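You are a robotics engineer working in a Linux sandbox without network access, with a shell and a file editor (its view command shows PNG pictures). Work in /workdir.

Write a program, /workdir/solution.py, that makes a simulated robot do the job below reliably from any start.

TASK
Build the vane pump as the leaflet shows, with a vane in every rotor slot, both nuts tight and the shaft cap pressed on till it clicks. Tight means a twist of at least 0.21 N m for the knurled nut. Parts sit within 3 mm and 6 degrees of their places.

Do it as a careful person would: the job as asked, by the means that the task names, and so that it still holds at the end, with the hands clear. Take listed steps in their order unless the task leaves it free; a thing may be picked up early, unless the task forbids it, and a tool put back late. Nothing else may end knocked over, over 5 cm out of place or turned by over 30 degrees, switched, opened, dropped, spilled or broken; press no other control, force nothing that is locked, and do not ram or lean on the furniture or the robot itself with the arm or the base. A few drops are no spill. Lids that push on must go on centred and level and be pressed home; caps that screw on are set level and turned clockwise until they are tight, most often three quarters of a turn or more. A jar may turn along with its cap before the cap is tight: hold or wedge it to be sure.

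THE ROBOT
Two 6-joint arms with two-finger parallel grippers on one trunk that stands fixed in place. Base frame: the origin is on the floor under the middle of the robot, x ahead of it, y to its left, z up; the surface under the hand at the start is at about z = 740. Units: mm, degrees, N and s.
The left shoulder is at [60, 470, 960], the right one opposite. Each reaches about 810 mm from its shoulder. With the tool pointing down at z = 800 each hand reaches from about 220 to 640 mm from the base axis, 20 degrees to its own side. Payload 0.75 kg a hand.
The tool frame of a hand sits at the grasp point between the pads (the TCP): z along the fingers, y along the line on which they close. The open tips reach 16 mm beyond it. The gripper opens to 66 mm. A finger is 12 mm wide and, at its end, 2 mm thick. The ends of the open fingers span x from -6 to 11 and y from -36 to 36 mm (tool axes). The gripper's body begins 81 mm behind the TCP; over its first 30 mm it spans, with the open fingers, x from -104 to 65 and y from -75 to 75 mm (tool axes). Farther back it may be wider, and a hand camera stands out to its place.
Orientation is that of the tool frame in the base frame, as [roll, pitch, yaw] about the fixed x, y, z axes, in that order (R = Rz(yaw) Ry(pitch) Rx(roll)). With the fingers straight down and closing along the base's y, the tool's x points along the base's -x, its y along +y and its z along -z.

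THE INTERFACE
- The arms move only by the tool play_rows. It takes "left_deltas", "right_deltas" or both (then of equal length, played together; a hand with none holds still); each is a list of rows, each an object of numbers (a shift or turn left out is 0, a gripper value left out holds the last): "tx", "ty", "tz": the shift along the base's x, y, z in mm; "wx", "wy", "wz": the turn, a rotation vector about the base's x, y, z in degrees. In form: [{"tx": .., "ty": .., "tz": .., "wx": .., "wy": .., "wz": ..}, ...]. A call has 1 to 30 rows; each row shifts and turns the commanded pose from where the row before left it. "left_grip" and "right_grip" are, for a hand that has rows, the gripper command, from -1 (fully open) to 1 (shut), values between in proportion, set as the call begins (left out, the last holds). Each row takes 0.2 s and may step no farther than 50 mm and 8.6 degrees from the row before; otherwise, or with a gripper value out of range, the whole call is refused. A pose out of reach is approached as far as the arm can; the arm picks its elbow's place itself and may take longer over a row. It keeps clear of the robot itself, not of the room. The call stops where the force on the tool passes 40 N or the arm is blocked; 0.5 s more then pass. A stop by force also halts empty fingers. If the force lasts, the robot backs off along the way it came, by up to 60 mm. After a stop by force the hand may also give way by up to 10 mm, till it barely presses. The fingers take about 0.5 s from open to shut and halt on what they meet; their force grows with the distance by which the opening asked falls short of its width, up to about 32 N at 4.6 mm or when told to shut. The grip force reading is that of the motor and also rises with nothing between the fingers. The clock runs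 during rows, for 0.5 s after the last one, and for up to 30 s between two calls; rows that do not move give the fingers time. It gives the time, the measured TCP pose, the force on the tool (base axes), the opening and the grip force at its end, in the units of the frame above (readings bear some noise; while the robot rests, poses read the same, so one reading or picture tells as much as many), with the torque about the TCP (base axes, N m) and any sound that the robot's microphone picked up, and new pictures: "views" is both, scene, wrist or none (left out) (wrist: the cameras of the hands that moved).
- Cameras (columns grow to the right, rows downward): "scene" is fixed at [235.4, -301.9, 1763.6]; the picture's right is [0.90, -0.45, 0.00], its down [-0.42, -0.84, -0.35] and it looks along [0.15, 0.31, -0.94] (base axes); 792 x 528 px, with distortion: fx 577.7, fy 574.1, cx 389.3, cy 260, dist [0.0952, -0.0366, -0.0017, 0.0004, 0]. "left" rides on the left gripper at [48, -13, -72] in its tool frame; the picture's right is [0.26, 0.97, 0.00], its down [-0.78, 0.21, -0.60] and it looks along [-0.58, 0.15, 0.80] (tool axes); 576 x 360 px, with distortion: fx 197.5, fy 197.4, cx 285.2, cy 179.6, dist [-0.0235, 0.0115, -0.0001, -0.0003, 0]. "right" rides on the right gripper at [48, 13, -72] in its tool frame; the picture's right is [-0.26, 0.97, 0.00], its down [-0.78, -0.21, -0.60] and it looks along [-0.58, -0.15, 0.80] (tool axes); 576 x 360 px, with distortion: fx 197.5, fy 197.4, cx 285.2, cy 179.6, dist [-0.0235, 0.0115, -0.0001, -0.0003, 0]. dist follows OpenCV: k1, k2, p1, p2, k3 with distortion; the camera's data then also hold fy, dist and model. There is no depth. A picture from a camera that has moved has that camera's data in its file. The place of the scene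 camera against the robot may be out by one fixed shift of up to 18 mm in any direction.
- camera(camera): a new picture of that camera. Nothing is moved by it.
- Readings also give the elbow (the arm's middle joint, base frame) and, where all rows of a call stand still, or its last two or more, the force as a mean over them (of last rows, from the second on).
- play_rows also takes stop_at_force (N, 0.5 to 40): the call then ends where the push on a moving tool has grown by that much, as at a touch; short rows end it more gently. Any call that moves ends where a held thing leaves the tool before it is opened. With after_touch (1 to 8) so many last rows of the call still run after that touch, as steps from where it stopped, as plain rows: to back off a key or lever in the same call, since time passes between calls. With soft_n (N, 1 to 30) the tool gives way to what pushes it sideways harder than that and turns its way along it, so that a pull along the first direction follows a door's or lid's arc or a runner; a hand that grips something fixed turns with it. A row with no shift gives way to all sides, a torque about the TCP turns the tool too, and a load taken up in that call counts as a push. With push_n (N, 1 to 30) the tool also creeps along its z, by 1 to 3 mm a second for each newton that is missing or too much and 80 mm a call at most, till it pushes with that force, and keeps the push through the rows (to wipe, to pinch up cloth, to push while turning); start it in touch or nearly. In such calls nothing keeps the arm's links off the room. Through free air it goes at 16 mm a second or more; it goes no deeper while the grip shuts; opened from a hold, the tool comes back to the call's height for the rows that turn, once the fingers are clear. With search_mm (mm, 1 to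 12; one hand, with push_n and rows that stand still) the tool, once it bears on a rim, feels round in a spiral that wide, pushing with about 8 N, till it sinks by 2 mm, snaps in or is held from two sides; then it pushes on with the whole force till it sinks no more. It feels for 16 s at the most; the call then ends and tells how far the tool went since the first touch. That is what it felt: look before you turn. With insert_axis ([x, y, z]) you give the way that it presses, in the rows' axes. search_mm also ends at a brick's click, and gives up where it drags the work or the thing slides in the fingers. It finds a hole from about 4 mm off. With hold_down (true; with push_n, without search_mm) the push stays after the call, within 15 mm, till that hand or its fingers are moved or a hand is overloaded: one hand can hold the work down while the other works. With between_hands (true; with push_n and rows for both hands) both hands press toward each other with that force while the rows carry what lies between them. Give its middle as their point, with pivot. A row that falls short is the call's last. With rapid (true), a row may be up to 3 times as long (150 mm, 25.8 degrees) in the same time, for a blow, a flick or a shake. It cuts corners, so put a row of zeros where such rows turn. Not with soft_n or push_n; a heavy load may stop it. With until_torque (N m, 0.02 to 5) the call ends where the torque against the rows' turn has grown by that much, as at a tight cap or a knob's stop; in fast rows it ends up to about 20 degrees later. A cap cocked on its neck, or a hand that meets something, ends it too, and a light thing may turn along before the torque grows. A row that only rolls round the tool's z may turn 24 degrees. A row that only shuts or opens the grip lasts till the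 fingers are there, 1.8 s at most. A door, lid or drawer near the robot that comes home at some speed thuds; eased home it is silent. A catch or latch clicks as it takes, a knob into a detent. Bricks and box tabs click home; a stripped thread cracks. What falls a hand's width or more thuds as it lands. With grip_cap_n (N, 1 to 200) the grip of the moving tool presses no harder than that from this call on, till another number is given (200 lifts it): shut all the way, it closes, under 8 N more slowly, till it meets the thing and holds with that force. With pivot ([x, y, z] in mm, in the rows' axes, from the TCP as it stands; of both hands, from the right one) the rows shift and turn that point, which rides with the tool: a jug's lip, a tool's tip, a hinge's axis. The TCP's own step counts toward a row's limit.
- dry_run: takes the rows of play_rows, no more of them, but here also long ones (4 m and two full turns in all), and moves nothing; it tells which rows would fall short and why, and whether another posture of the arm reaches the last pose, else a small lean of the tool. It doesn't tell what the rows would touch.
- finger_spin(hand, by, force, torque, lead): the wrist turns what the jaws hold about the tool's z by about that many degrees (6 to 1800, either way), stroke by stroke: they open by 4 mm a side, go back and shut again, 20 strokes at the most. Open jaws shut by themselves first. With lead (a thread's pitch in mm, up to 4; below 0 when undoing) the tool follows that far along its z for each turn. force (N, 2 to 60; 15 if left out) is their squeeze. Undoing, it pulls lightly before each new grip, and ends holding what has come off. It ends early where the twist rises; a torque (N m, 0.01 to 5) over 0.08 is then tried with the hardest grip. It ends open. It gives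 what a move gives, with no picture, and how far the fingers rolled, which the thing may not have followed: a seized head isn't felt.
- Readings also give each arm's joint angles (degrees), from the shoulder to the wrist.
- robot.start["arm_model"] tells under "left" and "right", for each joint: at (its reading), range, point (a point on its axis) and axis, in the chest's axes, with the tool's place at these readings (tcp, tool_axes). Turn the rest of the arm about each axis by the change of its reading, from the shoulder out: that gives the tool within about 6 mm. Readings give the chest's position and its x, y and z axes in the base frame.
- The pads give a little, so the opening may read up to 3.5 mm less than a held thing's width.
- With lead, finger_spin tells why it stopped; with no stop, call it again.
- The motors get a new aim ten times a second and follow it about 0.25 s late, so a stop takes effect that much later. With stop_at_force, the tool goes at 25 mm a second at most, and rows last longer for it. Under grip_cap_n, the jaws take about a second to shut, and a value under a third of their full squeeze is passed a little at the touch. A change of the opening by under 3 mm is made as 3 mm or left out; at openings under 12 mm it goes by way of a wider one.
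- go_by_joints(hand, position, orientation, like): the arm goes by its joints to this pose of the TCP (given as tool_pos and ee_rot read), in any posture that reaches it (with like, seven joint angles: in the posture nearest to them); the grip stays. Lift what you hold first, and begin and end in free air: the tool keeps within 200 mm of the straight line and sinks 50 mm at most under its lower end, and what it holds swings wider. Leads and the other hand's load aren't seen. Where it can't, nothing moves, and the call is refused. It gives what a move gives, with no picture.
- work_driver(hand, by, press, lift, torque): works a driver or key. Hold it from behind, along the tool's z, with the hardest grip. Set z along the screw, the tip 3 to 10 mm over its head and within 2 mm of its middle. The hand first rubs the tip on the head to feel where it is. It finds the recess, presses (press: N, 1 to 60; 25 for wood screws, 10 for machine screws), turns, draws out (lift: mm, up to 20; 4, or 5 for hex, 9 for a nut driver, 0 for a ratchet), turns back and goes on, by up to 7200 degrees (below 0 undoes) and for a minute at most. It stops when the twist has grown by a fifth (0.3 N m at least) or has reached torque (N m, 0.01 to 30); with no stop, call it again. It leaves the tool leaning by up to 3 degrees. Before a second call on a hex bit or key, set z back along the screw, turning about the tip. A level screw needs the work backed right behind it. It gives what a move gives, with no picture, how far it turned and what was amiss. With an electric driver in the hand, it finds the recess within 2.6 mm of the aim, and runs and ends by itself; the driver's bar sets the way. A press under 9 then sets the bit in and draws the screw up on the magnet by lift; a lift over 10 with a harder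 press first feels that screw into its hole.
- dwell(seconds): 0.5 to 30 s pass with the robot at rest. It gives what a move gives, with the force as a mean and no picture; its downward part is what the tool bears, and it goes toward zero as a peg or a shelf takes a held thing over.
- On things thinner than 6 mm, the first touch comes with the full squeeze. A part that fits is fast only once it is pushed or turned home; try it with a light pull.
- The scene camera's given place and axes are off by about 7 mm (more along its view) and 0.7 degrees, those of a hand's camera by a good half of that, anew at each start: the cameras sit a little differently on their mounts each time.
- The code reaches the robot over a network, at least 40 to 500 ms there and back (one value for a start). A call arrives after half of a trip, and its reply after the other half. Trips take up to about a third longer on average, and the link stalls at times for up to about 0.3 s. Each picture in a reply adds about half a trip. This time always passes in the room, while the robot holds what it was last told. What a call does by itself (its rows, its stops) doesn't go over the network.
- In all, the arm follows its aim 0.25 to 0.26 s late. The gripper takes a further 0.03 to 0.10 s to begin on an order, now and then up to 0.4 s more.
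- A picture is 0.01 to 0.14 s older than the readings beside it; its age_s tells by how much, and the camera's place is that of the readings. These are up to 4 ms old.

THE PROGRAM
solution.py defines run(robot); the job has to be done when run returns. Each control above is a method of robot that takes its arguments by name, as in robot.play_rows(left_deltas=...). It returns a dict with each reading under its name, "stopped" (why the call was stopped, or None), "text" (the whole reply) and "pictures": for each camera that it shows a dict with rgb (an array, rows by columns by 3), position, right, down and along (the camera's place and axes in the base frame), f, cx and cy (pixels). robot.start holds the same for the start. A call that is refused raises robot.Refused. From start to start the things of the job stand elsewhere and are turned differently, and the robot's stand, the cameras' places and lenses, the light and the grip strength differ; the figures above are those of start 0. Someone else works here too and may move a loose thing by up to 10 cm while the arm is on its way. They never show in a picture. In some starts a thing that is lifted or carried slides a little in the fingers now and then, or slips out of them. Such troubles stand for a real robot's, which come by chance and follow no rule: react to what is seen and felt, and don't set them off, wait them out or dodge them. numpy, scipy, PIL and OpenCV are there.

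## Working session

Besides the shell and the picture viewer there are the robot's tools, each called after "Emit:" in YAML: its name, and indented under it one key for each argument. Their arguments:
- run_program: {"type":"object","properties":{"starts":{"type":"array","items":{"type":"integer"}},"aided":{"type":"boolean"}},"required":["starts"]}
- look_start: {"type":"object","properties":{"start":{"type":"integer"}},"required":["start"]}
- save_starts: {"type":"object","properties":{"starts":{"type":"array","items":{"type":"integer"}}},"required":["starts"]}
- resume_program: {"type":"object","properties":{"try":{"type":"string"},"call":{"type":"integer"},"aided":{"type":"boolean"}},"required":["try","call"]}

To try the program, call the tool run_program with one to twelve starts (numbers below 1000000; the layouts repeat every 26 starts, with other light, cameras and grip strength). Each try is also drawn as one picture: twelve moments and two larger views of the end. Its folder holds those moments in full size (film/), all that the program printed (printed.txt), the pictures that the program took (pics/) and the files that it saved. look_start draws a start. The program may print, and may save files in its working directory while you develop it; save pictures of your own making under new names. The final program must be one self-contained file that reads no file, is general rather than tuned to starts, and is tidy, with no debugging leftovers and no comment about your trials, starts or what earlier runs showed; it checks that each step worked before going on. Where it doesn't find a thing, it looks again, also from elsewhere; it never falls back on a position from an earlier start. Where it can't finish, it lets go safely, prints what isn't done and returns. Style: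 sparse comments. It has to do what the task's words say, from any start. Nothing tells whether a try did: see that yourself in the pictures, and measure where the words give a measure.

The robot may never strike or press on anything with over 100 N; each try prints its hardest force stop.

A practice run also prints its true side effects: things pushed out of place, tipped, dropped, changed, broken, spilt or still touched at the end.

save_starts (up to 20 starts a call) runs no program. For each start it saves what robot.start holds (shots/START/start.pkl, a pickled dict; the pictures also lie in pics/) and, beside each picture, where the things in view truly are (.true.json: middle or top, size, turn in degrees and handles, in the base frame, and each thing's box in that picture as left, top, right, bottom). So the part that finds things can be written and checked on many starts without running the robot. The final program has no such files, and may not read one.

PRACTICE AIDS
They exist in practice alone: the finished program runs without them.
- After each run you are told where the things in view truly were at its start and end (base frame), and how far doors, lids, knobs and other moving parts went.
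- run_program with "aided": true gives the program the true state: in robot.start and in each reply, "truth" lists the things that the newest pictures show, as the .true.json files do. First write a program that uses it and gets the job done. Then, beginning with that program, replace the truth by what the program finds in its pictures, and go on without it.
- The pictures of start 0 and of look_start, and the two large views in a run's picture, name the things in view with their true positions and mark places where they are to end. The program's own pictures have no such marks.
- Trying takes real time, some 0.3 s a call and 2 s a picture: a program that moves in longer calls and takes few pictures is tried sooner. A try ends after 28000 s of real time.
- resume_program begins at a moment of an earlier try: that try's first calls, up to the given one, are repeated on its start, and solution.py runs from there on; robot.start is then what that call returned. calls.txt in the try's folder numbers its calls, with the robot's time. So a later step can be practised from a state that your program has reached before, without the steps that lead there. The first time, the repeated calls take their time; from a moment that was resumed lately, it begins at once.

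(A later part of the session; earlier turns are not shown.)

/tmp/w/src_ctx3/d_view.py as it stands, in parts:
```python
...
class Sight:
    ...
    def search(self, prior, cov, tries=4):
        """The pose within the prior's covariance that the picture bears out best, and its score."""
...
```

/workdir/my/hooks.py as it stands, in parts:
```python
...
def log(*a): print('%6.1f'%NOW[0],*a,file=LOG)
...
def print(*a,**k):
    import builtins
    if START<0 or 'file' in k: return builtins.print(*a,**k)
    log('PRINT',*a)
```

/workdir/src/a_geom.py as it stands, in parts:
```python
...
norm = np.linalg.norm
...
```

```bash
cd /workdir; cat src/k_build.py; cat /tmp/w/ed.py /tmp/w/z.py /tmp/w/pl.py my/ideal.py
```

```text
# ---------------------------------------------------------------- the pump, step by step

SWEEP = np.arange(0, 360, 10)
STROKES = range(-150, -20, 20)
NUT_SEAT, CAP_SEAT, PITCH = 51.0, 62.0, 1.25


class Builder(Fitter):
    def __init__(self, robot):
        super().__init__(robot)
        self.slots = None
        self.seats = {thing: Seat(self.base, flat(*at), entries, end) for thing, at, entries, end in (
            (self.pins[0], (*DOWELS[0], -12), (12,), 6),
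            (self.pins[1], (*DOWELS[1], -12), (12,), 6),
            (self.bronze, (0, 0, 0), (61, 44), 0),
            (self.shaft, (0, 0, -22), (30, 17, 13), 4),
            (self.rotor, (0, 0, 8), (64, 22), 0),
            (self.ring, (0, 0, 8), (53, 36, 22), 0),
            (self.steel, (0, 0, 30), (42, 31, 14), 0),
            (self.cover, (0, 0, 38), (34, 23, 6), 0),
            (self.nuts[0], (*STUDS[0], STUD_TOP - 2), (2,), -1),
            (self.nuts[1], (*STUDS[1], STUD_TOP - 2), (2,), -1),
            (self.cap, (0, 0, CAP_SEAT), (10,), 4))}

    def clear_away(self, thing):
        """Moves a loose part that would be out of reach behind the built-up pump."""
        stack = Body([(Shape().block(48, 29, 15, 0, 70), self.base.pose())])
        if thing.known and min(self.pick_costs(arm, thing, thing.pose(), hold, stack).min() + hold.price
                               for arm in self.arms.values() for hold in thing.kind.holds) > 3:
            self.lay_handy(thing, self.seats[thing], self.places(thing, self.seats[thing]), True)

    def fit_part(self, thing):
        self.fit(thing, self.seats[thing])

    def fit_pin(self, pin):
        """A pin that no hand can take to the far hole changes hands in the near one."""
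        if pin is self.pins[0] and pin.parent is not self.base and self.plan(pin, self.seats[pin]).cost > EASY:
            self.fit(pin, self.seats[self.pins[1]])
        self.fit_part(pin)

    def stroke(self, thing, axis, grips, angles, arms=None):
        """The easiest turn of a thing by the first of angles that suits: cost, arm, first grip, angle.

        grips are tool poses on the axis, by azimuth and tilt."""
        width, best = thing.kind.holds[0].width, (np.inf, None, None, 0)
        for arm in arms or self.arms.values():
            cost = pose_costs(arm.name, axis @ grips, 35 * UP, self.room(thing), width + 14, width) + grips[..., 2, 0].clip(0)
            roll = inverse(arm.name, axis @ grips)[..., [3, 5]]
            for k, angle in enumerate(angles):
                steps = [int(np.sign(angle)) * n for n in range(int(abs(angle) / 10 + 0.9) + 1)]
                total = np.max([np.roll(cost, -n, 0) for n in steps], 0) + 0.15 * k
                jumps = np.nan_to_num(np.abs(np.diff([np.roll(roll, -n, 0) for n in steps], axis=0))).max((0, -1), initial=0)
                total += np.where(jumps < 45, (jumps / 45) ** 2, np.inf)
                i = np.unravel_index(total.argmin(), total.shape)
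                best = min(best, (total[i], arm, grips[i], angle), key=lambda b: b[0])
        return best

    def wind(self, arm, axis, start, angle, free=False, step=8.0, **options):
        """Takes the tool from the pose start round a vertical axis."""
        n = int(abs(angle) / step) + 1
        path = inverse(arm.name, np.array([axis @ flat(yaw=angle * k / n) @ inv(axis) @ start for k in range(1, n + 1)]))
        if np.isnan(path).any():
            raise Trouble(f'the {arm.name} hand cannot make the turn')
        return arm.follow(path, free, **options)

    def take_hold(self, thing, axis, grip, angle, arm, width):
        """Brings the open fingers round a thing that is to be turned, and returns the hands that watch."""
        self.travel(arm, raised(axis.pose() @ grip, 26))
        eyes = self.watch(arm, xf(axis.pose() @ grip, PINCH), [axis.pose() @ flat(yaw=angle * k) @ grip for k in (0.5, 0, 1)])
        self.look([arm], self.base)
        arm.line(axis.pose() @ grip, 7, wait=2, **arm.fingers(width + 14))
        self.look([arm], self.base)
        arm.trim(axis.pose() @ grip, across=1.3, height=2)
        return eyes

    def rotor_yaw(self):
        return wrap(yaw_of(self.rotor.M), 60)

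    def turn_rotor(self, yaw):
        """Turns the rotor, by the top of its shaft, to a yaw within the play that both have."""
        axis, width, way = Seat(self.base, flat()), SHAFT.holds[0].width, np.sign(yaw - self.rotor_yaw())
        _, arm, grip, angle = self.stroke(self.shaft, axis.pose(), pinches(SWEEP, 60), [20 * way])
        if not arm:
            raise Trouble('no hand can turn the shaft')
        eyes = self.take_hold(self.shaft, axis, grip, angle, arm, width)
        arm.grip(0, 4)
        for _ in range(5 * arm.spans(width)):
            self.wind(arm, axis.pose(), arm.pose(), np.clip(yaw - self.rotor_yaw() + 2 * way, -7, 7))
            self.rotor.doubt((0.1, 0.1, 0, 0, 0, 4))
            self.look(eyes, self.base)
            log('   rotor %.1f' % self.rotor_yaw(), '%.2f' % self.rotor.score, true_of('slotted rotor', self.rotor.middle()))
            if (yaw - self.rotor_yaw()) * way < 1.5:
                self.wind(arm, axis.pose(), arm.pose(), -2.5 * way)
                break
        self.release(arm, width + 12)
        arm.line(raised(arm.pose(), 30), 8)

    def slot(self, k, yaw=0.0):
        """The seat of a vane, which may enter leaning so that the fingers miss the shaft and the studs."""
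        R = rz(60 * k + yaw)
        roomy = abs(wrap(yaw_of(self.rotor.M) + 60 * k, 180)) < 30
        ways = [(abs(side) / 15 + out / 35 + abs(spin) / 15 + 0.3 * (end > 13), R @ (side, out, spin), end)
                for side, out, spin in grid((0, 6, -6), (0, 7, 14, 21)[:3 + roomy], (0, 4, -4))
                for end in (13, 17.5) if end > 13 or not side and out < 8 * roomy + 1]
        return Seat(self.rotor, frame(R @ (16.6 if roomy else 16.1, 0, 0), R), (22,), 13, R @ (0.25, 0, 0), ways=ways)

    def share_slots(self):
        """Gives each vane the slot that it is most easily taken to."""
        costs = np.zeros((6, 6))
        for k in range(6):
            places = self.places(self.vanes[0], self.slot(k))
            costs[:, k] = [min(self.plan(vane, self.slot(k), places).cost, 4) for vane in self.vanes]
        log(costs.round(1))
        self.slots = dict(zip(self.vanes, linear_sum_assignment(costs)[1]))

    def handiest_yaw(self, vane):
        """The rotor's yaw at which the vane's slot is easiest to get at; None if the present one will do."""
        @functools.cache
        def cost(yaw):
            seat = self.slot(self.slots[vane], 0 if yaw is None else yaw - self.rotor_yaw())
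            return min(c.min() + hold.price for (_, hold), c in self.places(vane, seat).items()) + 0.6 * (yaw is not None)

        return min((None, 0, 7, -7), key=cost) if cost(None) > 2 else None

    def fit_vane(self, vane):
        if not self.slots:
            self.share_slots()
        yaw = self.handiest_yaw(vane)
        if yaw is not None:
            self.turn_rotor(yaw)
        self.fit(vane, self.slot(self.slots[vane]))

    def square_rotor(self, rotor):
        for _ in range(2):
            rotor.doubt((0.1, 0.1, 0, 0, 0, 2))
            self.look_at(rotor.middle(), 120, self.base)
            log('   rotor %.1f' % self.rotor_yaw(), true_of('slotted rotor', self.rotor.middle()))
            if abs(self.rotor_yaw()) < 3.5:
                return
            self.turn_rotor(0)

    def start_nut(self, nut):
        """Sets a nut on the tip of its stud and gives it the first turn."""
        arm, seat = self.fetch(nut, self.seats[nut])
        _, _, grip, angle = self.stroke(nut, seat.pose(), np.array([[flat(yaw=a) @ inv(nut.M)] for a in SWEEP]), STROKES, [arm])
        if angle:
            seat = seat.turned(grip @ nut.M)
        eyes = self.line_up(arm, seat, [seat.pose() @ flat(yaw=angle * k) @ inv(nut.M) for k in (0.5, 1)])
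        self.lower(seat, eyes)
        self.wind(arm, seat.pose(), self.above(arm, seat, 0), angle, push=2)
        self.let_go(seat, eyes)

    def tighten(self, nut):
        """Runs a nut down its stud, stroke by stroke, until it is tight."""
        axis, hold = Seat(self.base, flat(*nut.M[:2, 3])), NUT.holds[0]
        grips = pinches(SWEEP, hold.height + 0.5)
        _, arm, grip, angle = self.stroke(nut, axis.pose(NUT_SEAT), grips, STROKES)
        if not arm:
            raise Trouble('no hand can turn the nut')
        log('stroke', arm.name, angle)
        eyes = self.take_hold(nut, axis, raised(grip, nut.M[2, 3]), angle, arm, hold.width)
        efforts, slipped = [0.5] * 3, 0
        for k in range(int(5000 / -angle)):
            start = axis.pose(nut.M[2, 3]) @ grip
            reply = self.wind(arm, axis.pose(), start, angle, push=2.0 * (k * -angle < 300), wait=3, **arm.fingers(0))
            if not arm.spans(hold.width):
                raise Trouble('the fingers have lost the nut')
            # A tight nut lets the fingers slip: the wrist then bears more twist and trails its aim.
            short = delta(axis.pose() @ flat(yaw=angle) @ grip, arm.pose())[5]
            efforts.append(short / 1.6 + reply[arm.name + '_moment'][2] / 0.2)
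            nut.M[2, 3] = max(nut.M[2, 3] + PITCH * angle / 360, NUT_SEAT)
            if efforts[-1] > np.percentile(efforts, 35) + 0.8 and nut.M[2, 3] < NUT_SEAT + 2:
                slipped -= angle
            log('   NUT', k, 'z %.1f' % nut.M[2, 3], 'o %.1f' % arm.hand.opening, 'short %.1f' % short, 'effort %.1f' % efforts[-1], slipped, S(reply[arm.name + '_moment'], 2), S(reply[arm.name + '_force'], 0), true_of('knurled nut', nut.middle()))
            if slipped > 700:
                break
            self.wind(arm, axis.pose(), axis.pose(nut.M[2, 3]) @ flat(yaw=angle) @ grip, -angle, True, wait=3,
                      **arm.fingers(hold.width + 14))
            if k % 4 == 1:
                nut.doubt((0.1, 0.1, 0.9, 0.2, 0.2, 0))
                self.look(eyes, self.base)
                log('      seen %.1f' % nut.M[2, 3], '%.2f' % nut.score, true_of('knurled nut', nut.middle()))
        self.release(arm, hold.width + 14)
        arm.line(raised(arm.pose(), 40), 8)
        nut.doubt((0.1, 0.1, 0.9, 0.2, 0.2, 0))
        self.look(eyes, self.base)
        if slipped <= 700 or nut.score < 0.35 or nut.M[2, 3] > NUT_SEAT + 2:
            raise Trouble('the nut is not tight')

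    def fit_nut(self, nut):
        if nut.parent is not self.base:
            self.start_nut(nut)
        self.tighten(nut)

    def fit_cap(self, cap):
        """Sets the cap on the shaft and presses it down till it clicks."""
        arm, seat = self.fetch(cap, self.seats[cap])
        eyes = self.line_up(arm, seat)
        self.clicked = False
        self.lower(seat, eyes)
        for push in (5, 9, 13, 17, 22, 27):
            if self.clicked:
                break
            arm.line(self.above(arm, seat, 0), 2, free=False, push=push)
            self.see_load(eyes, self.base, jolt=3)
            log('   CAP', push, S(seat.offset(cap)))
        self.let_go(seat, eyes)
        if not self.clicked:
            raise Trouble('the cap has not clicked')

    def steps(self):
        """The leaflet's steps: what each is called, what does it, and its part."""
        return ([(f'fitting dowel pin {k + 1}', self.fit_pin, pin) for k, pin in enumerate(self.pins)]
                + [(f'fitting the {t.kind.name}', self.fit_part, t) for t in (self.bronze, self.shaft, self.rotor, self.ring)]
                + [(f'fitting vane {k + 1}', self.fit_vane, vane) for k, vane in enumerate(self.vanes)]
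                + [('squaring the rotor', self.square_rotor, self.rotor)]
                + [(f'fitting the {t.kind.name}', self.fit_part, t) for t in (self.steel, self.cover)]
                + [(f'tightening nut {k + 1}', self.fit_nut, nut) for k, nut in enumerate(self.nuts)]
                + [('pressing the cap on', self.fit_cap, self.cap)])

    def do(self, name, step, thing):
        for attempt in range(6):
            try:
                if attempt:
                    self.recover(thing)
                return step(thing)
            except Lost:
                raise
            except (Trouble, self.robot.Refused) as trouble:
                print(f'{name}: {trouble}')
        raise Trouble(f'{name}: given up')

    def prepare(self):
        self.survey()
        for thing in (*self.nuts, self.cap, self.cover):
            self.do(f'moving the {thing.kind.name}', self.clear_away, thing)

    def withdraw(self):
        for arm in self.arms.values():
            try:
                self.free_hand(arm)
                self.go_home(arm)
            except (Trouble, self.robot.Refused) as trouble:
                print(trouble)


def run(robot):
    builder = Builder(robot)
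    steps = builder.steps()
    try:
        builder.prepare()
        while steps:
            builder.do(*steps[0])
            steps.pop(0)
    except (Trouble, robot.Refused) as trouble:
        print(trouble)
    builder.withdraw()
    print('Not done: ' + ', '.join(name for name, _, _ in steps) if steps else 'The pump is built.')
import os;os.chdir('/workdir')
def sub(p,a,b,n=1):
    p='src/'+[f for f in os.listdir('src') if f.startswith(p+'_')][0] if len(p)==1 else p
    s=open(p).read();assert s.count(a)>=1,(p,a);open(p,'w').write(s.replace(a,b,n))
def between(p,a,b,new):
    p='src/'+[f for f in os.listdir('src') if f.startswith(p+'_')][0] if len(p)==1 else p
    s=open(p).read();i=s.index(a);j=s.index(b,i) if b else len(s);open(p,'w').write(s[:i]+new+s[j:])
exec(open('/workdir/my/dev.py').read())
exec(open('/workdir/my/hooks.py').read())
def reload(run,n):
    st,pics,T,focus=pickle.load(open(f'/workdir/runs/{run}/st/{n:03d}.pkl','rb'));c=loads(st);P={}
    for h,(p,q,o) in pics.items():
        P[c.arms[h]]={**p,'rgb':cv2.imdecode(p['rgb'],1)};c.arms[h].hand.read(q,o)
    c.snap=lambda *a:P
    return c,list(P),[c.world.things[i] for i in focus],T
def redo(run,n):
    c,arms,focus,T=reload(run,n);_look(c,arms,*focus);return c,arms
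def zoom(c,a,things,size=640,**k):
    v=c.views[a];S_=c.world.sights(v,a.hand.camera,things)
    return overlay(v,[si.project(c.world.relative(a.hand.camera,t)[0])[0] for t,si in S_.items()],size=size,dot=4,gamma=.65,**k)
exec(open('/tmp/w/z.py').read());exec(open('/workdir/my/ideal.py').read())
def log(*a): pass
def desc(p,t): return '%s%s t%d %s e%d'%(p.arm.name[0],t.kind.holds.index(p.hold),round(np.arcsin(-p.grip[2,0])/DEG),S(np.array(p.seat.lean)@p.seat.M[:3,:3],0) if np.any(p.seat.lean) else '',p.seat.end) if p.arm else ''
VA='v' in sys.argv
for s in [int(a) for a in sys.argv[1:] if a!='v']:
  c=ideal(s,Builder);o='%2d %s '%(s,S(c.base.M[:2,3],0));B=c.base;t0=time.time();v=''
  for t in (*c.nuts,c.cap,c.cover):
    def lh(t,seat,pl,a):
      global o;d,spot=c.layover(t,seat,pl);o+='AWAY %s %.1f | '%(nm(t),d)
      if spot: t.M=spot.M
    c.lay_handy=lh;c.clear_away(t)
  for t,seat in ((c.pins[0],Seat(B,flat(*DOWELS[0],-12),(12,),6)),(c.pins[1],Seat(B,flat(*DOWELS[1],-12),(12,),6)),(c.bronze,Seat(B,flat(),(61.5,44))),(c.shaft,Seat(B,flat(z=-22),(30,22),4)),(c.rotor,Seat(B,flat(z=8),(64,22))),(c.ring,Seat(B,flat(z=8),(53.5,36,22))),*[(v,None) for v in c.vanes],(c.steel,Seat(B,flat(z=30),(42,31.5,14))),(c.cover,Seat(B,flat(z=38),(34,23.5,6))),*[(n,Seat(B,flat(*st,59),(2,),-1)) for n,st in zip(c.nuts,STUDS) if n.known],(c.cap,Seat(B,flat(z=62),(10,),4))):
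    if not t.known: continue
    if seat is None:
        if not VA: t.known=False;continue
        if not c.slots: c.share_slots()
        y=c.handiest_yaw(t)
        if y is not None: c.rotor.M=flat(z=8,yaw=y);v+='Y%d '%y
        seat=c.slot(c.slots[t])
    pl=c.places(t,seat);p=c.plan(t,seat,pl);d=np.inf
    if p.cost>EASY:
        if t.kind not in (PIN,SHAFT): d,spot=c.layover(t,seat,pl)
        if t.kind is not VANE: o+='%s %.1f (%.1f) | '%(nm(t)[:2],p.cost,d)
    if t.kind is VANE:
        if d+1<p.cost: p=c.plan(t,seat,pl,spot.M);v+='R%.1f/'%(d-p.cost)
        v+='%d:%.1f %s | '%(wrap(60*c.slots[t]-90),p.cost,desc(p,t))
    t.put(seat.parent,seat.M,IN_PLACE)
  print(o,'%.0fs'%(time.time()-t0),'\n     '*VA,v,flush=True)
# a Cell with things at their true places (exec after dev.py and hooks.py)
def ideal(s,cls=None):
    st=pickle.load(open(f'/workdir/shots/{s}/start.pkl','rb'))
    class R: start=st
    c=(cls or Fitter)(R);T=truth(s)
    def of(n): return [t for t in T if t['name']==n]
    def put(t,d):
        t.put(None,flat(*d['centre'][:2],d['centre'][2]-t.kind.middle[2],d['yaw']),IN_PLACE)
    B=pickle.load(open('/workdir/my/bases.pkl','rb'))[s]
    c.base.put(None,flat(B[0],B[1],BODY_TOP,B[2]),IN_PLACE)
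    sh=of('pump shaft')[0];M=flat(*sh['centre'][:2],TABLE,sh['yaw'])@flat(0,-39);c.tray.put(None,M,IN_PLACE)
    for t,(_,m) in zip(c.pins+[c.shaft,c.rotor]+c.vanes,TRAY_PLACES): t.put(c.tray,m,IN_PLACE)
    b=of('bronze wear plate')[0];M=flat(*b['centre'][:2],TABLE,b['yaw'])@flat(-65,52);c.board.put(None,M,IN_PLACE)
    for t,(_,m) in zip((c.bronze,c.steel),BOARD_PLACES): t.put(c.board,m,IN_PLACE)
    for t,n,k in ((c.ring,'cam ring',0),(c.cover,'pump cover',0),(c.cap,'shaft cap',0),(c.nuts[0],'knurled nut',0),(c.nuts[1],'knurled nut',1)):
        if len(of(n))>k: put(t,of(n)[k])
    for t in (c.ring,c.cover):
        lean(t,[o for o in (c.base,c.board,c.tray,c.bronze,c.steel)])
    st=pickle.load(open('/workdir/my/leaf.pkl','rb')).get(s) if os.path.exists('/workdir/my/leaf.pkl') else None
    if st is not None: c.leaflet.put(None,st,IN_PLACE)
    return c
def lean(t,others):
    P=np.array([p for p in grid(np.linspace(-48,48,49),np.linspace(-29,29,30),[0]) if t.kind.shape.solids[0].distance(np.array([p[0],p[1],5.]))<.1])
    W=xf(t.M,P);h=np.full(len(P),TABLE)
    for s_ in [s_ for o in others for s_ in o.solids()]:
        for z in np.arange(741,768.,1):
            h=np.where(s_.distance(np.c_[W[:,:2],0*h+z])<=.01,np.maximum(h,z),h)
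    a,b=np.meshgrid(np.arange(-25,25.1,.5),np.arange(-25,25.1,.5));a,b=a.ravel(),b.ravel()
    z=(h[None]-np.sin(a*DEG)[:,None]*P[:,1]+np.sin(b*DEG)[:,None]*P[:,0]).max(1)+.002*(abs(a)+abs(b));i=z.argmin()
    t.M=flat(*t.M[:2,3],z[i],yaw_of(t.M))@frame(R=rx(a[i])@ry(b[i]))
```

```bash
cd /workdir; ls runs | tr '\n' ' '; echo; grep -l "left the tool\|slipped" runs/*/log.txt; grep -h "left the tool\|slipped" runs/*/log.txt | cut -c1-200; cat my/x7.py | head -40; grep -n "left the tool" -B25 -A25 runs/024_start39/log.txt | cut -c1-170 | head -90
```

```text
002_start1 004_start0 005_start0 005_start1 005_start2 005_start3 006_start0 006_start1 007_start1 008_start11 009_start11 010_start0 010_start1 010_start10 010_start11 010_start2 010_start3 010_start4 010_start5 010_start6 010_start7 010_start8 010_start9 011_start0 011_start11 011_start3 012_start0 013_start0 014_start0 015_start0 016_start0 016_start3 017_start0 017_start3 018_start0 019_start0 019_start1 019_start10 019_start12 019_start13 019_start9 020_start0 020_start1 020_start12 020_start13 020_start6 020_start9 021_start6 022_start12 023_start0 024_start26 024_start28 024_start30 024_start39 024_start40 024_start49 026_start0 026_start28 027_start0 027_start28 
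runs/022_start12/log.txt
runs/024_start39/log.txt
1029.3 STOPPED play_rows stopped in row 15 (right hand): the held thing left the tool; the commanded pose is now the measured one
1029.3 TEXT stopped in row 15 (right hand): the held thing left the tool; the commanded pose is now the measured one
1030.4    stroke -60 True {'until_torque': 0.2} went -46 | stop stopped in row 15 (right hand): the held thing left the tool; the commanded pose is now the measured one M [-0.14 0.10 -0.01] F [4 5 2] 
2462.1 STOPPED play_rows stopped in row 8 (left hand): the held thing left the tool; the commanded pose is now the measured one
2462.1 TEXT stopped in row 8 (left hand): the held thing left the tool; the commanded pose is now the measured one
2462.1 PRINT pressing the cap on: the cap has slipped from the fingers
def probe(c,arm,tag,cases):
    s=SIDES[arm.name];az=-48*s
    for tilt,r in cases:
        p=shoulder(arm.name)+rz(az)@(r,0,0);p[2]=960 if tilt>10 else 900
        q=inverse(arm.name,tool(p,az,tilt))
        if np.isnan(q).any() or q[1]>69: continue
        home=inverse(arm.name,tool(shoulder(arm.name)+rz(az)@(380,0,60),az,tilt))
        arm.follow(joint_path([arm.hand.joints(),home,q],.7),False)
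        out=[]
        for rate,n in((.2,14),(.55,5),(1.4,2),(.2,14)):
            q0=arm.hand.q.copy();a0=arm.aim.copy();base=q0+arm.droop(q0)-np.array([0,1.0,0,0,0,0])
            rep=arm.play([base-np.array([0,rate*(k+1),0,0,0,0]) for k in range(n)])
            out.append('%.1f(%.1f %.0f)'%(arm.hand.q[1]-q0[1],(arm.aim-arm.hand.q)[1],rep[arm.name+'_force'][2]))
            arm.relax()
            if arm.hand.q[1]<q0[1]-.5: arm.follow(joint_path([arm.hand.joints(),q],.3),False)
        _,_,pts=chain(arm.name,q0);u=(pts[3]-shoulder(arm.name))[:2];u/=norm(u)
        rr=[(x-shoulder(arm.name))[:2]@u for x in(pts[2],pts[3],forward(arm.name,q0)[:3,3])]
        log('PROBE',tag,arm.name[0],S(rr,0),'q',S(q0[1:3]),'down',S((a0-q0)[1:2],2),*out)
        q=arm.hand.joints();arm.follow(joint_path([q,q+(0,0,0,0,max(0,min(110-q[4],30)),0)],.7),False)
        q=arm.hand.joints();arm.follow(joint_path([q,q+(0,-4,8,0,0,0)],.12),False)
        arm.follow(joint_path([arm.hand.joints(),home],.25),False)
        if abs(arm.hand.joints()-home).max()>5: log('STUCK');return
def run(robot):
    c=Builder(Spy(robot))
    try:
        c.survey()
        for t,cases in ((c.bronze,((40,600),(40,650),(0,540),(40,690),(0,570))),(c.ring,((40,570),(40,600),(0,500),(40,630),(0,530),(40,660),(0,560),(40,690)))):
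            if not t.known: c.locate(t)
            arm,seat=c.pick(t,c.seats[t]);c.go_home(c.other(arm));c.go(arm,tool((350,200*SIDES[arm.name],980),-48*SIDES[arm.name],20))
            probe(c,arm,t.kind.name[:4],cases);c.free_hand(arm)
    except Exception: log(traceback.format_exc())
1465-2431.8 look 413 l[-0.2 0 0.2] r[0.1 -0.1 -0.1] body:0.77/198 cap:0.69/41 held [1.4 -0.2 24.7] t1.5 inB [-0.2 -0.2 74.3 149.9]
1466-2431.8    off [0 0.2 12.3 1 -0.9 -0.1]
1467-2434.6  mv l 7 c [471 51 896] miss [2.7 2 2.2] 1.5 Fz 4
1468-2435.4 look 414 l[-0.2 0.1 0.2] r[0 0 -0.1] body:0.78/198 cap:0.69/41 held [1.2 -0.2 24.8] t1.3 inB [-2.5 2.9 72 149.7]
1469-2435.4    off [3.6 -1.3 10 -0.4 -1.4 -0.3]
1470-2438.4  mv l 7 c [471 51 894] miss [3.4 1.3 4.3] 1.4 Fz 6
1471-2439.2 look 415 l[-0.1 0.1 0] r[0 0 0] body:0.79/197 cap:0.67/39 held [1.3 -0.3 24.6] t1.9 inB [-1.8 3.1 71.9 149.7]
1472-2439.2    off [3.1 -1.8 9.9 1.5 -0.6 -0.3]
1473-2441.3  mv l 3 c [471 51 903] miss [1.9 -0.2 1.4] 1.2 Fz -1
1474-2442.2 look 416 l[0.1 -0.1 0.1] r[0 0 0] body:0.78/194 cap:0.70/37 held [1.3 -0.3 24.7] t1.5 inB [-0.3 1.8 77.9 150.1]
1475-2443.6  mv l 1  [471 51 902] miss [2.4 0.6 2.2] 1.2 Fz -1
1476-2444.6  mv l 1  [471 51 902] miss [0.8 0.4 7.1] 0.7 Fz -2
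1477-2445.5 look 417 l[0.1 -0.1 -0.2] r[0 0 0] body:0.79/193 cap:0.76/37 held [1.3 -0.3 24.7] t1.8 inB [-0.4 0.9 82.9 150]
1478-2446.8  mv l 1  [471 51 902] miss [1.1 0 7.2] 0.5 Fz -1
1479-2447.9  mv l 1  [471 51 902] miss [2.1 0.4 11.7] 0.7 Fz 2
1480-2448.7 look 418 l[-0.1 -0.1 0] r[0 0 0] body:0.79/182 cap:0.75/37 held [1.3 -0.3 24.7] t1.7 inB [-0.3 2.1 87.5 150.1]
1481-2450.1  mv l 1  [471 51 902] miss [2.1 -0.1 11.2] 0.6 Fz 1
1482-2451.0  mv l 1  [471 51 902] miss [2.1 -0.1 11.1] 0.6 Fz 2
1483-2451.8 look 419 l[0 0 0] r[0 0 0] body:0.77/180 cap:0.74/37 held [1.3 -0.4 24.8] t1.7 inB [-0.3 1.9 87.1 150.1]
1484-2454.6  mv l 7 c [471 51 900] miss [2.1 1.2 -0.6] 1.5 Fz 2
1485-2455.5 look 420 l[-0.1 -0.1 0.2] r[0 0 0] body:0.78/197 cap:0.70/37 held [1.2 -0.3 24.9] t1.6 inB [-1.7 1.8 73.2 150.2]
1486-2455.5    off [2.3 -0.7 11.2 1.2 -0.8 0.2]
1487-2458.2  mv l 7 c [471 51 895] miss [4.3 1.4 3] 1.2 Fz 5
1488-2459.1 look 421 l[-0.2 0.4 0] r[0 0 0] body:0.77/199 cap:0.67/37 held [1.2 -0.3 25] t1.9 inB [-2.4 4.1 71.7 150.1]
1489-2459.1    off [4.1 -2.3 9.7 1.5 -0.7 0.1]
1490:2462.1 STOPPED play_rows stopped in row 8 (left hand): the held thing left the tool; the commanded pose is now the measured one
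1491-2462.1 TEXT heard: thud
1492:2462.1 TEXT stopped in row 8 (left hand): the held thing left the tool; the commanded pose is now the measured one
1493-2462.1  mv l 7 c [470 51 893] miss [1.6 1.3 -0.3] 1.5 Fz 2
1494-2462.1 PRINT pressing the cap on: the cap has slipped from the fingers
1495-2463.6  mv l 3 c [472 52 903] miss [-0.8 2 2.9] 0.4 Fz -4
1496-2465.7  mv l 6  [403 64 900] miss [-3.9 2.3 1.5] 0.4 Fz -1
1497-2466.5 look 422 l[0 -1.1 0.2] 
1498-2467.9  mv l 1  [383 64 923] miss [-0.6 -2 2.4] 0.8 Fz -4
1499-2468.8 look 423 l[-0.2 -0.1 -0.5] 
1500-2476.7  mv l 30  [230 640 1020] miss [0.6 -3.7 3.6] 1.1 Fz 1
1501-2482.4  mv r 20  [230 -640 1020] miss [0.1 -5.6 -0.5] 0.8 Fz 1
1502-2488.3  mv r 22  [550 -86 898] miss [-4.3 0.6 0.6] 0.5 Fz 0
1503-2489.2 look 424 r[-1.1 5.5 -3.5] 
1504-2491.5  mv r 5  [374 -40 915] miss [-3 -0.5 -0.7] 0.4 Fz -1
1505-2492.3 look 425 r[3.8 0 -0.2] 
1506-2497.1  mv l 18  [561 271 915] miss [-6.1 -4.3 -4] 2.7 Fz 0
1507-2498.0 look 426 l[0 -0.4 -2.8] 
1508-2500.9  mv l 9  [363 225 921] miss [-3.9 2.4 0] 2.5 Fz -1
1509-2501.8 look 427 l[0.4 -0.2 1.2] 
1510-2504.8  mv r 9  [557 -255 879] miss [1.1 -5 -0.3] 0.8 Fz 3
1511-2505.7 look 428 r[-3.1 -2.7 2.6] 
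1512-2508.2  mv r 7  [363 -225 921] miss [2.9 1.1 0.7] 1.0 Fz -1
1513-2509.1 look 429 r[0 0 0] 
1514-2512.2  mv l 10  [573 443 881] miss [-4.4 1 -4.8] 3.1 Fz -1
1515-2513.0 look 430 l[-1 -0.6 -2] 
1516-2516.3  mv l 11  [383 482 915] miss [-6.2 -3.4 1.7] 3.4 Fz 0
1517-2517.2 look 431 l[1.6 0.2 0.3] 
```

```bash
cd /workdir; cat > /tmp/w/mv.py <<'E'
import pickle,sys,numpy as np
run=sys.argv[1];M=pickle.load(open(f'/workdir/runs/{run}/moves.pkl','rb'))
L=[l for l in open(f'/workdir/runs/{run}/log.txt') if l[6:].lstrip().startswith('mv ')]
t0,t1=float(sys.argv[2]),float(sys.argv[3])
f=lambda v:' '.join('%5.2f'%x for x in v)
for m,l in zip(M,L):
    t=float(l.split()[0])
    if t0<=t<=t1:
        name,free,w,q0,a0,path,aim,q,lag,st=m
        print('%6.1f %s%s n%d want %s | got %s | aim-q %s | lag1 %s lag2 %s'%(t,name[0],' ' if free else 'c',len(path),f((path[-1]-q0)[:5]),f((q-q0)[:5]),f((aim-q)[:5]),f(lag[1]),f(lag[2][:2])))
print(q.round(1))
E
python /tmp/w/mv.py 024_start39 2410 2464
```

```text
2411.2 lc n7 want  0.10 -0.75  4.25 -1.38 -5.02 | got -0.25  0.11  2.80 -1.25 -3.25 | aim-q  0.06 -1.12  3.27 -0.28 -2.43 | lag1 -0.99  0.90  3.80 lag2  1.27  0.55
2414.9 lc n7 want  0.34 -0.40  1.83 -0.26 -2.48 | got  0.20 -0.01  0.20 -0.45 -0.53 | aim-q -0.13 -0.66  3.45 -0.01 -2.32 | lag1 -0.99  0.90  3.80 lag2  1.27  0.55
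2417.7 lc n3 want  0.06 -0.74  0.22  1.05 -0.04 | got  0.02  0.14 -1.47  1.31  2.23 | aim-q  0.31 -2.94  3.52 -0.12 -2.93 | lag1 -0.99  0.90  3.80 lag2  1.27  0.55
2420.2 l  n1 want  0.00  0.00  0.00  0.36 -0.33 | got -0.01 -0.05 -1.03  0.70  1.17 | aim-q  0.31 -2.03  2.86 -0.20 -2.16 | lag1 -0.99  0.90  3.80 lag2  1.27  0.55
2421.1 l  n1 want  0.00  0.00  1.11 -0.30 -1.57 | got  0.03 -0.01 -0.59  0.07  0.64 | aim-q  0.26 -2.02  3.52 -0.54 -2.87 | lag1 -0.99  0.90  3.80 lag2  1.27  0.55
2423.4 l  n1 want  0.00  0.00  1.67 -0.34 -2.05 | got  0.00 -0.00 -0.04  0.04 -0.00 | aim-q  0.26 -2.04  3.53 -0.55 -2.71 | lag1 -0.99  0.90  3.80 lag2  1.27  0.55
2424.2 l  n1 want  0.00  0.00  1.71 -0.38 -2.05 | got  0.01 -0.04  0.08 -0.10 -0.10 | aim-q  0.25 -2.00  3.46 -0.46 -2.62 | lag1 -0.99  0.90  3.80 lag2  1.27  0.55
2426.4 l  n1 want  0.00  0.00  1.75 -0.36 -2.05 | got -0.01  0.01 -0.04  0.01  0.02 | aim-q  0.25 -2.02  3.61 -0.55 -2.73 | lag1 -0.99  0.90  3.80 lag2  1.27  0.55
2427.3 l  n1 want  0.00  0.00  1.76 -0.34 -2.04 | got  0.00 -0.01 -0.01  0.00  0.01 | aim-q  0.25 -2.02  3.59 -0.52 -2.72 | lag1 -0.99  0.90  3.80 lag2  1.27  0.55
2430.9 lc n7 want -0.01 -0.54  3.41 -0.81 -4.00 | got  0.02  0.44  1.28 -0.39 -1.57 | aim-q  0.27 -1.24  3.95 -0.57 -3.09 | lag1 -0.99  0.90  3.80 lag2  1.27  0.55
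2434.6 lc n7 want -0.16 -0.58  2.13 -0.15 -2.70 | got -0.31  0.14  0.26 -0.24 -0.44 | aim-q -0.14 -0.99  3.69 -0.08 -2.92 | lag1 -0.99  0.90  3.80 lag2  1.27  0.55
2438.4 lc n7 want -0.11  0.14  0.33  1.45 -0.69 | got -0.22  0.86 -1.86  1.13  1.71 | aim-q  0.40 -0.99  4.02  0.15 -2.76 | lag1 -0.99  0.90  3.80 lag2  1.27  0.55
2441.3 lc n3 want  0.43 -1.49  2.08 -0.70 -1.80 | got  0.30 -0.48 -0.26 -0.22  0.53 | aim-q  0.42 -3.09  4.16 -0.65 -3.00 | lag1 -0.99  0.90  3.80 lag2  1.27  0.55
2443.6 l  n1 want  0.31 -0.87  2.30 -1.03 -2.23 | got  0.13 -0.02  0.13 -0.63  0.01 | aim-q  0.48 -2.92  3.99 -0.58 -2.90 | lag1 -0.99  0.90  3.80 lag2  1.27  0.55
2444.6 l  n1 want  0.00  0.00  0.25  0.67 -0.22 | got  0.06 -0.03 -1.09  0.53  1.53 | aim-q  0.24 -2.06  3.17  0.28 -2.41 | lag1 -0.99  0.90  3.80 lag2  1.27  0.55
2446.8 l  n1 want  0.00  0.00  1.38 -0.03 -1.64 | got  0.01  0.01 -0.05  0.01  0.04 | aim-q  0.24 -2.05  3.26  0.13 -2.35 | lag1 -0.99  0.90  3.80 lag2  1.27  0.55
2447.9 l  n1 want  0.00  0.00  1.42 -0.05 -1.67 | got -0.00  0.00 -0.86 -0.16  0.98 | aim-q  0.25 -2.05  4.10 -0.07 -3.31 | lag1 -0.99  0.90  3.80 lag2  1.27  0.55
2450.1 l  n1 want  0.00  0.00  2.19  0.09 -2.41 | got  0.01 -0.00  0.05 -0.01 -0.04 | aim-q  0.21 -2.03  3.97  0.24 -3.04 | lag1 -0.99  0.90  3.80 lag2  1.27  0.55
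2451.0 l  n1 want  0.00  0.00  2.16  0.07 -2.39 | got  0.00  0.00  0.01 -0.00 -0.01 | aim-q  0.21 -2.04  3.98  0.21 -3.04 | lag1 -0.99  0.90  3.80 lag2  1.27  0.55
2454.6 lc n7 want  0.12 -0.66  4.06 -0.85 -4.58 | got -0.07  0.46  1.89 -0.46 -2.22 | aim-q  0.48 -1.39  3.99 -0.55 -3.01 | lag1 -0.99  0.90  3.80 lag2  1.27  0.55
2458.2 lc n7 want  0.14 -0.75  2.50 -0.39 -2.95 | got -0.08  0.06  0.39 -0.61 -0.87 | aim-q -0.08 -1.09  3.94  0.03 -2.44 | lag1 -0.99  0.90  3.80 lag2  1.27  0.55
2462.1 lc n7 want  0.47 -1.08  3.23 -0.96 -3.41 | got  0.44 -0.14  1.40 -0.97 -1.20 | aim-q  0.00  0.00  0.00  0.00  0.00 | lag1 -0.99  0.90  3.80 lag2  1.27  0.55
2463.6 lc n3 want  0.00 -0.61 -0.91  0.35  1.39 | got -0.00 -1.35 -0.06  0.08  1.13 | aim-q  0.00 -1.34 -0.13  0.41 -0.10 | lag1 -0.99  0.90  3.80 lag2  1.27  0.55
[ 52.5  38.1  66.3 -25.2  59.7  51. ]
```

```bash
cd /workdir; rm -f my/a.png; python my/crop.py runs/024_start39 3 413r 414r 421r 413l 414l 421l; cat my/crop.py
```

```text
# crop.py run out cols names... : zoomed crops of overlays around the overlay dots' centre
import sys,cv2,numpy as np
d,cols=sys.argv[1],int(sys.argv[2]);ims=[]
for n in sys.argv[3:]:
    im=cv2.imread(f'/workdir/runs/{d}/ov/{n}.jpg');ims.append(cv2.resize(im,None,fx=.6,fy=.6,interpolation=cv2.INTER_AREA))
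while len(ims)%cols: ims.append(ims[0]*0)
cv2.imwrite('/workdir/my/a.png',np.vstack([np.hstack(ims[i:i+cols]) for i in range(0,len(ims),cols)]))[ WARN:0@0.009] global loadsave.cpp:275 findDecoder imread_('/workdir/runs/runs/024_start39/ov/413r.jpg'): can't open/read file: check file path/integrity
Traceback (most recent call last):
  File "/workdir/my/crop.py", line 5, in <module>
    im=cv2.imread(f'/workdir/runs/{d}/ov/{n}.jpg');ims.append(cv2.resize(im,None,fx=.6,fy=.6,interpolation=cv2.INTER_AREA))
                                                              ~~~~~~~~~~^^^^^^^^^^^^^^^^^^^^^^^^^^^^^^^^^^^^^^^^^^^^^^^^^^
cv2.error: OpenCV(4.12.0) /io/opencv/modules/imgproc/src/resize.cpp:4208: error: (-215:Assertion failed) !ssize.empty() in function 'resize'
```

```bash
cd /workdir; grep -n "STOPPED" runs/024_start39/log.txt | cut -c1-150; python /tmp/w/mv.py 024_start39 0 2464 | grep " l" | awk '{for(i=1;i<=NF;i++) if($i=="aim-q") printf "%s:%s/%s ", $1, $(i+2), $(i+3)} NR%10==0{print ""}' | awk 'NR%4==0' | cut -c1-200
```

```text
280: 426.3 STOPPED play_rows stopped in row 7 (left hand): the force on the tool passed its limit at 40 N (the readings are from after the stop); the 
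284: 430.7 STOPPED play_rows stopped in row 5 (left hand): the force on the tool passed its limit at 40 N (the readings are from after the stop); the 
288: 434.4 STOPPED play_rows stopped in row 4 (left hand): the force on the tool passed its limit at 40 N (the readings are from after the stop); the 
292: 438.0 STOPPED play_rows stopped in row 5 (left hand): the force on the tool passed its limit at 40 N (the readings are from after the stop); the 
361: 558.6 STOPPED play_rows stopped in row 7 (left hand): the force on the tool passed its limit at 40 N (the readings are from after the stop); the 
1490:2462.1 STOPPED play_rows stopped in row 8 (left hand): the held thing left the tool; the commanded pose is now the measured one
118.7:-0.48/-1.27 123.4:-2.29/-1.15 127.3:0.02/-1.60 130.7:0.08/-1.56 133.1:-0.19/-1.00 135.4:-0.35/-0.95 136.2:-0.38/-0.91 138.2:-0.35/-0.94 139.1:-0.39/-0.92 141.7:-0.34/-1.13 
256.4:-0.43/-1.00 258.6:-0.51/-0.79 259.5:-0.53/-0.74 261.4:-0.21/-0.57 263.5:-0.42/-0.16 268.3:-2.22/-1.34 274.2:-0.94/0.28 278.1:-0.50/-0.12 284.4:-0.60/0.65 286.8:-0.31/-0.40 
371.7:-0.60/-0.63 375.2:-0.36/-0.74 378.5:-0.40/-0.61 381.9:-0.45/-0.55 385.6:-0.40/-0.49 388.9:-0.38/-0.51 392.4:-0.52/-0.38 397.8:-2.32/-1.15 404.1:-0.99/0.24 408.8:-0.15/-1.57 
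508.5:2.44/-1.03 511.0:2.43/-1.12 512.1:2.46/-1.20 513.1:2.42/-1.12 519.0:-1.32/1.82 521.3:0.63/1.41 523.5:-1.06/1.60 537.2:1.06/0.12 540.4:1.72/-1.26 542.5:1.57/-1.14 
635.4:-0.98/-0.64 636.2:-1.01/-0.60 638.3:-0.93/-1.10 639.1:-1.07/-1.37 642.4:-0.81/-0.05 645.9:-0.64/-0.09 649.4:-0.41/-0.92 654.6:-0.49/-2.26 666.7:-0.78/-0.15 669.6:-0.81/-0.98 
749.0:-0.47/1.55 749.8:-0.50/1.57 753.3:-0.01/1.43 756.8:0.18/1.61 759.2:-1.85/1.38 761.5:-1.74/1.87 762.4:-1.71/1.77 764.5:-1.66/1.73 765.3:-1.66/1.74 767.4:-1.58/1.61 
883.5:-1.40/-0.70 889.6:-0.01/-2.52 898.1:-1.85/-2.38 901.5:-1.91/-1.34 904.7:-0.32/-1.71 906.6:-0.49/-1.30 907.5:-0.53/-1.36 909.0:-0.31/-0.87 911.2:-0.46/-1.23 912.0:-0.53/-1.11 
1023.0:-1.07/-0.67 1035.5:-0.54/-1.10 1038.7:-0.44/-1.32 1041.2:-0.88/0.02 1047.4:-2.62/-1.03 1049.5:-0.96/2.20 1054.2:-2.06/-0.64 1057.6:-0.81/-0.85 1058.9:-0.71/-0.10 1059.9:-0.47/-0.05 
1137.1:-2.63/2.79 1140.5:-1.08/2.96 1144.1:-0.60/2.60 1147.7:-0.68/2.76 1151.2:-0.99/3.24 1157.1:-3.37/3.28 1163.1:-0.78/2.32 1167.0:-0.47/-1.41 1172.9:-1.41/-0.56 1176.4:0.12/0.27 
1334.4:-2.28/-0.17 1337.7:-0.77/-0.01 1338.5:-0.89/0.08 1339.6:-0.16/0.03 1344.2:-1.98/-1.35 1348.3:-1.12/-0.83 1352.8:-0.08/-0.02 1355.8:0.08/-0.52 1358.0:-0.04/-0.17 1358.8:-0.06/-0.46 
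1450.7:-3.98/3.72 1453.1:-3.67/3.98 1455.3:-3.38/3.35 1456.3:-3.42/3.10 1458.7:-2.44/2.73 1459.7:-3.35/3.90 1462.2:-2.32/3.18 1463.5:-3.30/3.54 1467.0:-1.60/2.64 1470.6:-1.56/2.39 
1568.8:-2.59/3.73 1571.0:-2.65/3.36 1571.8:-2.62/3.29 1575.3:-0.96/3.13 1578.9:-0.54/3.29 1581.7:-2.71/3.11 1583.9:-2.70/3.35 1584.8:-2.70/3.38 1587.0:-2.77/3.53 1587.8:-2.79/3.58 
1669.9:-1.98/-0.94 1671.0:-1.73/-1.03 1675.7:-1.90/-1.05 1681.4:-0.93/2.57 1686.6:0.07/-1.66 1693.0:0.79/0.74 1695.9:-0.23/-1.72 1698.9:-0.09/-1.72 1701.3:-0.34/-1.23 1702.3:-0.81/-1.46 
1802.3:-0.93/1.97 1805.5:-0.33/0.74 1808.8:-0.70/1.54 1812.0:-1.06/2.30 1816.8:-0.93/1.93 1820.1:-0.43/1.14 1823.4:-0.84/1.96 1826.6:-0.58/1.43 1829.9:-0.74/1.59 1833.2:-0.74/1.65 
1944.5:-0.94/1.64 1947.9:-0.84/1.58 1951.2:-0.85/1.40 1954.4:-0.96/1.98 1959.1:-0.72/1.47 1962.6:-1.08/2.28 1965.9:-0.71/1.53 1969.2:-0.94/1.83 1972.5:-0.63/1.30 1975.7:-0.62/1.21 
2091.2:-0.44/-2.35 2094.9:-0.07/-1.55 2098.5:0.32/-2.29 2102.6:-1.72/-3.04 2109.3:-1.18/-0.59 2113.8:-1.66/3.70 2117.8:-0.14/-1.60 2121.2:-2.53/4.68 2123.2:-2.06/3.78 2124.1:-2.09/3.97 
2268.1:-2.34/4.91 2273.4:-2.07/4.36 2278.7:-2.36/4.99 2283.9:-2.32/4.80 2289.0:-2.55/5.33 2294.5:-2.44/5.25 2299.7:-2.72/5.68 2305.0:-2.17/4.74 2311.7:-2.97/6.02 2316.9:-2.45/5.14 
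2406.7:-2.06/3.25 2407.8:-2.03/4.02 2411.2:-1.12/3.27 2414.9:-0.66/3.45 2417.7:-2.94/3.52 2420.2:-2.03/2.86 2421.1:-2.02/3.52 2423.4:-2.04/3.53 2424.2:-2.00/3.46 2426.4:-2.02/3.61 
```

```bash
cd /workdir; for s in 26 28 30 39 40 49; do grep -c STOPPED runs/024_start$s/log.txt; python - <<E
import pickle,numpy as np
M=pickle.load(open('/workdir/runs/024_start$s/moves.pkl','rb'))
for h in('left','right'):
    d=np.array([m[6]-m[7] for m in M if m[0]==h]);print($s,h,len(d),[np.percentile(d[:,j],[2,50,98]).round(1).tolist() for j in (1,2,4)])
E
done; grep -h STOPPED runs/024_start{26,40,49}/log.txt | cut -c1-90
```

```text
0
26 left 254 [[-2.7, -0.7, 0.1], [-1.8, -0.4, 1.0], [-1.1, -0.2, 0.7]]
26 right 309 [[-2.6, -0.5, 0.5], [-2.4, -0.7, 0.5], [-0.8, -0.1, 1.3]]
1
28 left 615 [[-3.2, 1.5, 5.7], [-4.8, 0.0, 7.5], [-12.3, -0.6, 2.8]]
28 right 298 [[-2.9, -0.9, -0.2], [-1.4, -0.0, 1.0], [-1.1, -0.1, 0.7]]
0
30 left 7 [[-0.8, -0.3, 0.0], [-1.5, -0.6, 0.1], [-0.2, -0.1, 0.2]]
30 right 8 [[-1.7, -0.5, 0.2], [-1.3, -0.6, -0.1], [-0.6, -0.3, 0.5]]
6
39 left 471 [[-3.5, -0.9, 1.9], [-1.1, 1.7, 5.2], [-3.6, -0.9, 0.9]]
39 right 282 [[-2.5, -0.6, 0.4], [-2.8, -0.9, 0.2], [-0.6, 0.3, 1.5]]
0
40 left 359 [[-2.5, -0.5, 0.5], [-3.0, -1.5, -0.1], [-0.5, 0.5, 1.5]]
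40 right 338 [[-2.9, -0.6, 0.4], [-1.8, -0.2, 1.1], [-1.3, -0.3, 0.9]]
0
49 left 274 [[-2.8, -0.8, 0.3], [-1.7, -0.5, 0.8], [-0.7, 0.1, 0.9]]
49 right 276 [[-2.6, -0.4, 0.4], [-2.2, -0.6, 0.8], [-0.9, 0.0, 1.4]]
```

```bash
cd /workdir; cat > /tmp/w/slide.py <<'E'
import re,glob,sys,numpy as np
for f in sorted(glob.glob('/workdir/runs/%s*/log.txt'%sys.argv[1])):
    last=None;o=[];n=0
    for l in open(f):
        if ' grip ' in l: last=None
        m=re.search(r'look (\d+).* (\w+):[\d.]+/\d+ held \[([^\]]*)\] t([\d.]+) inB \[([^\]]*)\]',l)
        if m:
            p=np.array(m[3].split(),float);b=np.array(m[5].split(),float)
            if last is None: k=0;n+=1
            else:
                k+=1
                if np.linalg.norm(p-last)>2.2 and k<=3: o.append('%s:%s#%d %.0f'%(m[1],m[2],k,np.linalg.norm(p-last)))
            last=p
    if n: print(f.split('/')[3],n,' '.join(o))
E
python /tmp/w/slide.py 0
```

```text
014_start0 4 
016_start0 1 9:pin#2 11 10:pin#3 5
016_start3 1 
017_start0 4 8:pin#1 2 10:pin#3 4 65:shaft#3 2
017_start3 4 23:pin#3 4
018_start0 2 
019_start0 5 
019_start1 3 10:bronze#3 6 68:shaft#2 2 69:shaft#3 5
019_start10 8 
019_start12 2 8:shaft#1 7 10:shaft#3 8 29:cap#3 3
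019_start13 1 
019_start9 2 27:shaft#1 7 29:shaft#3 5
020_start0 5 
020_start1 3 8:pin#1 2
020_start12 7 125:cover#3 4
020_start13 1 
020_start6 7 65:ring#3 9
020_start9 6 28:shaft#1 5 30:shaft#3 3 55:rotor#3 4 122:vane#3 3
024_start26 19 223:vane#3 3 251:vane#3 4
024_start28 12 56:shaft#1 2 393:vane#1 3
024_start39 20 119:ring#1 3 142:vane#1 3
024_start40 18 126:vane#1 3 204:vane#1 3 226:vane#1 4
024_start49 19 9:nut#2 5 29:pin#1 10 224:vane#3 3 275:cover#2 4
026_start0 1 
026_start28 1 
027_start0 2 
027_start28 2 16:ring#2 8
```

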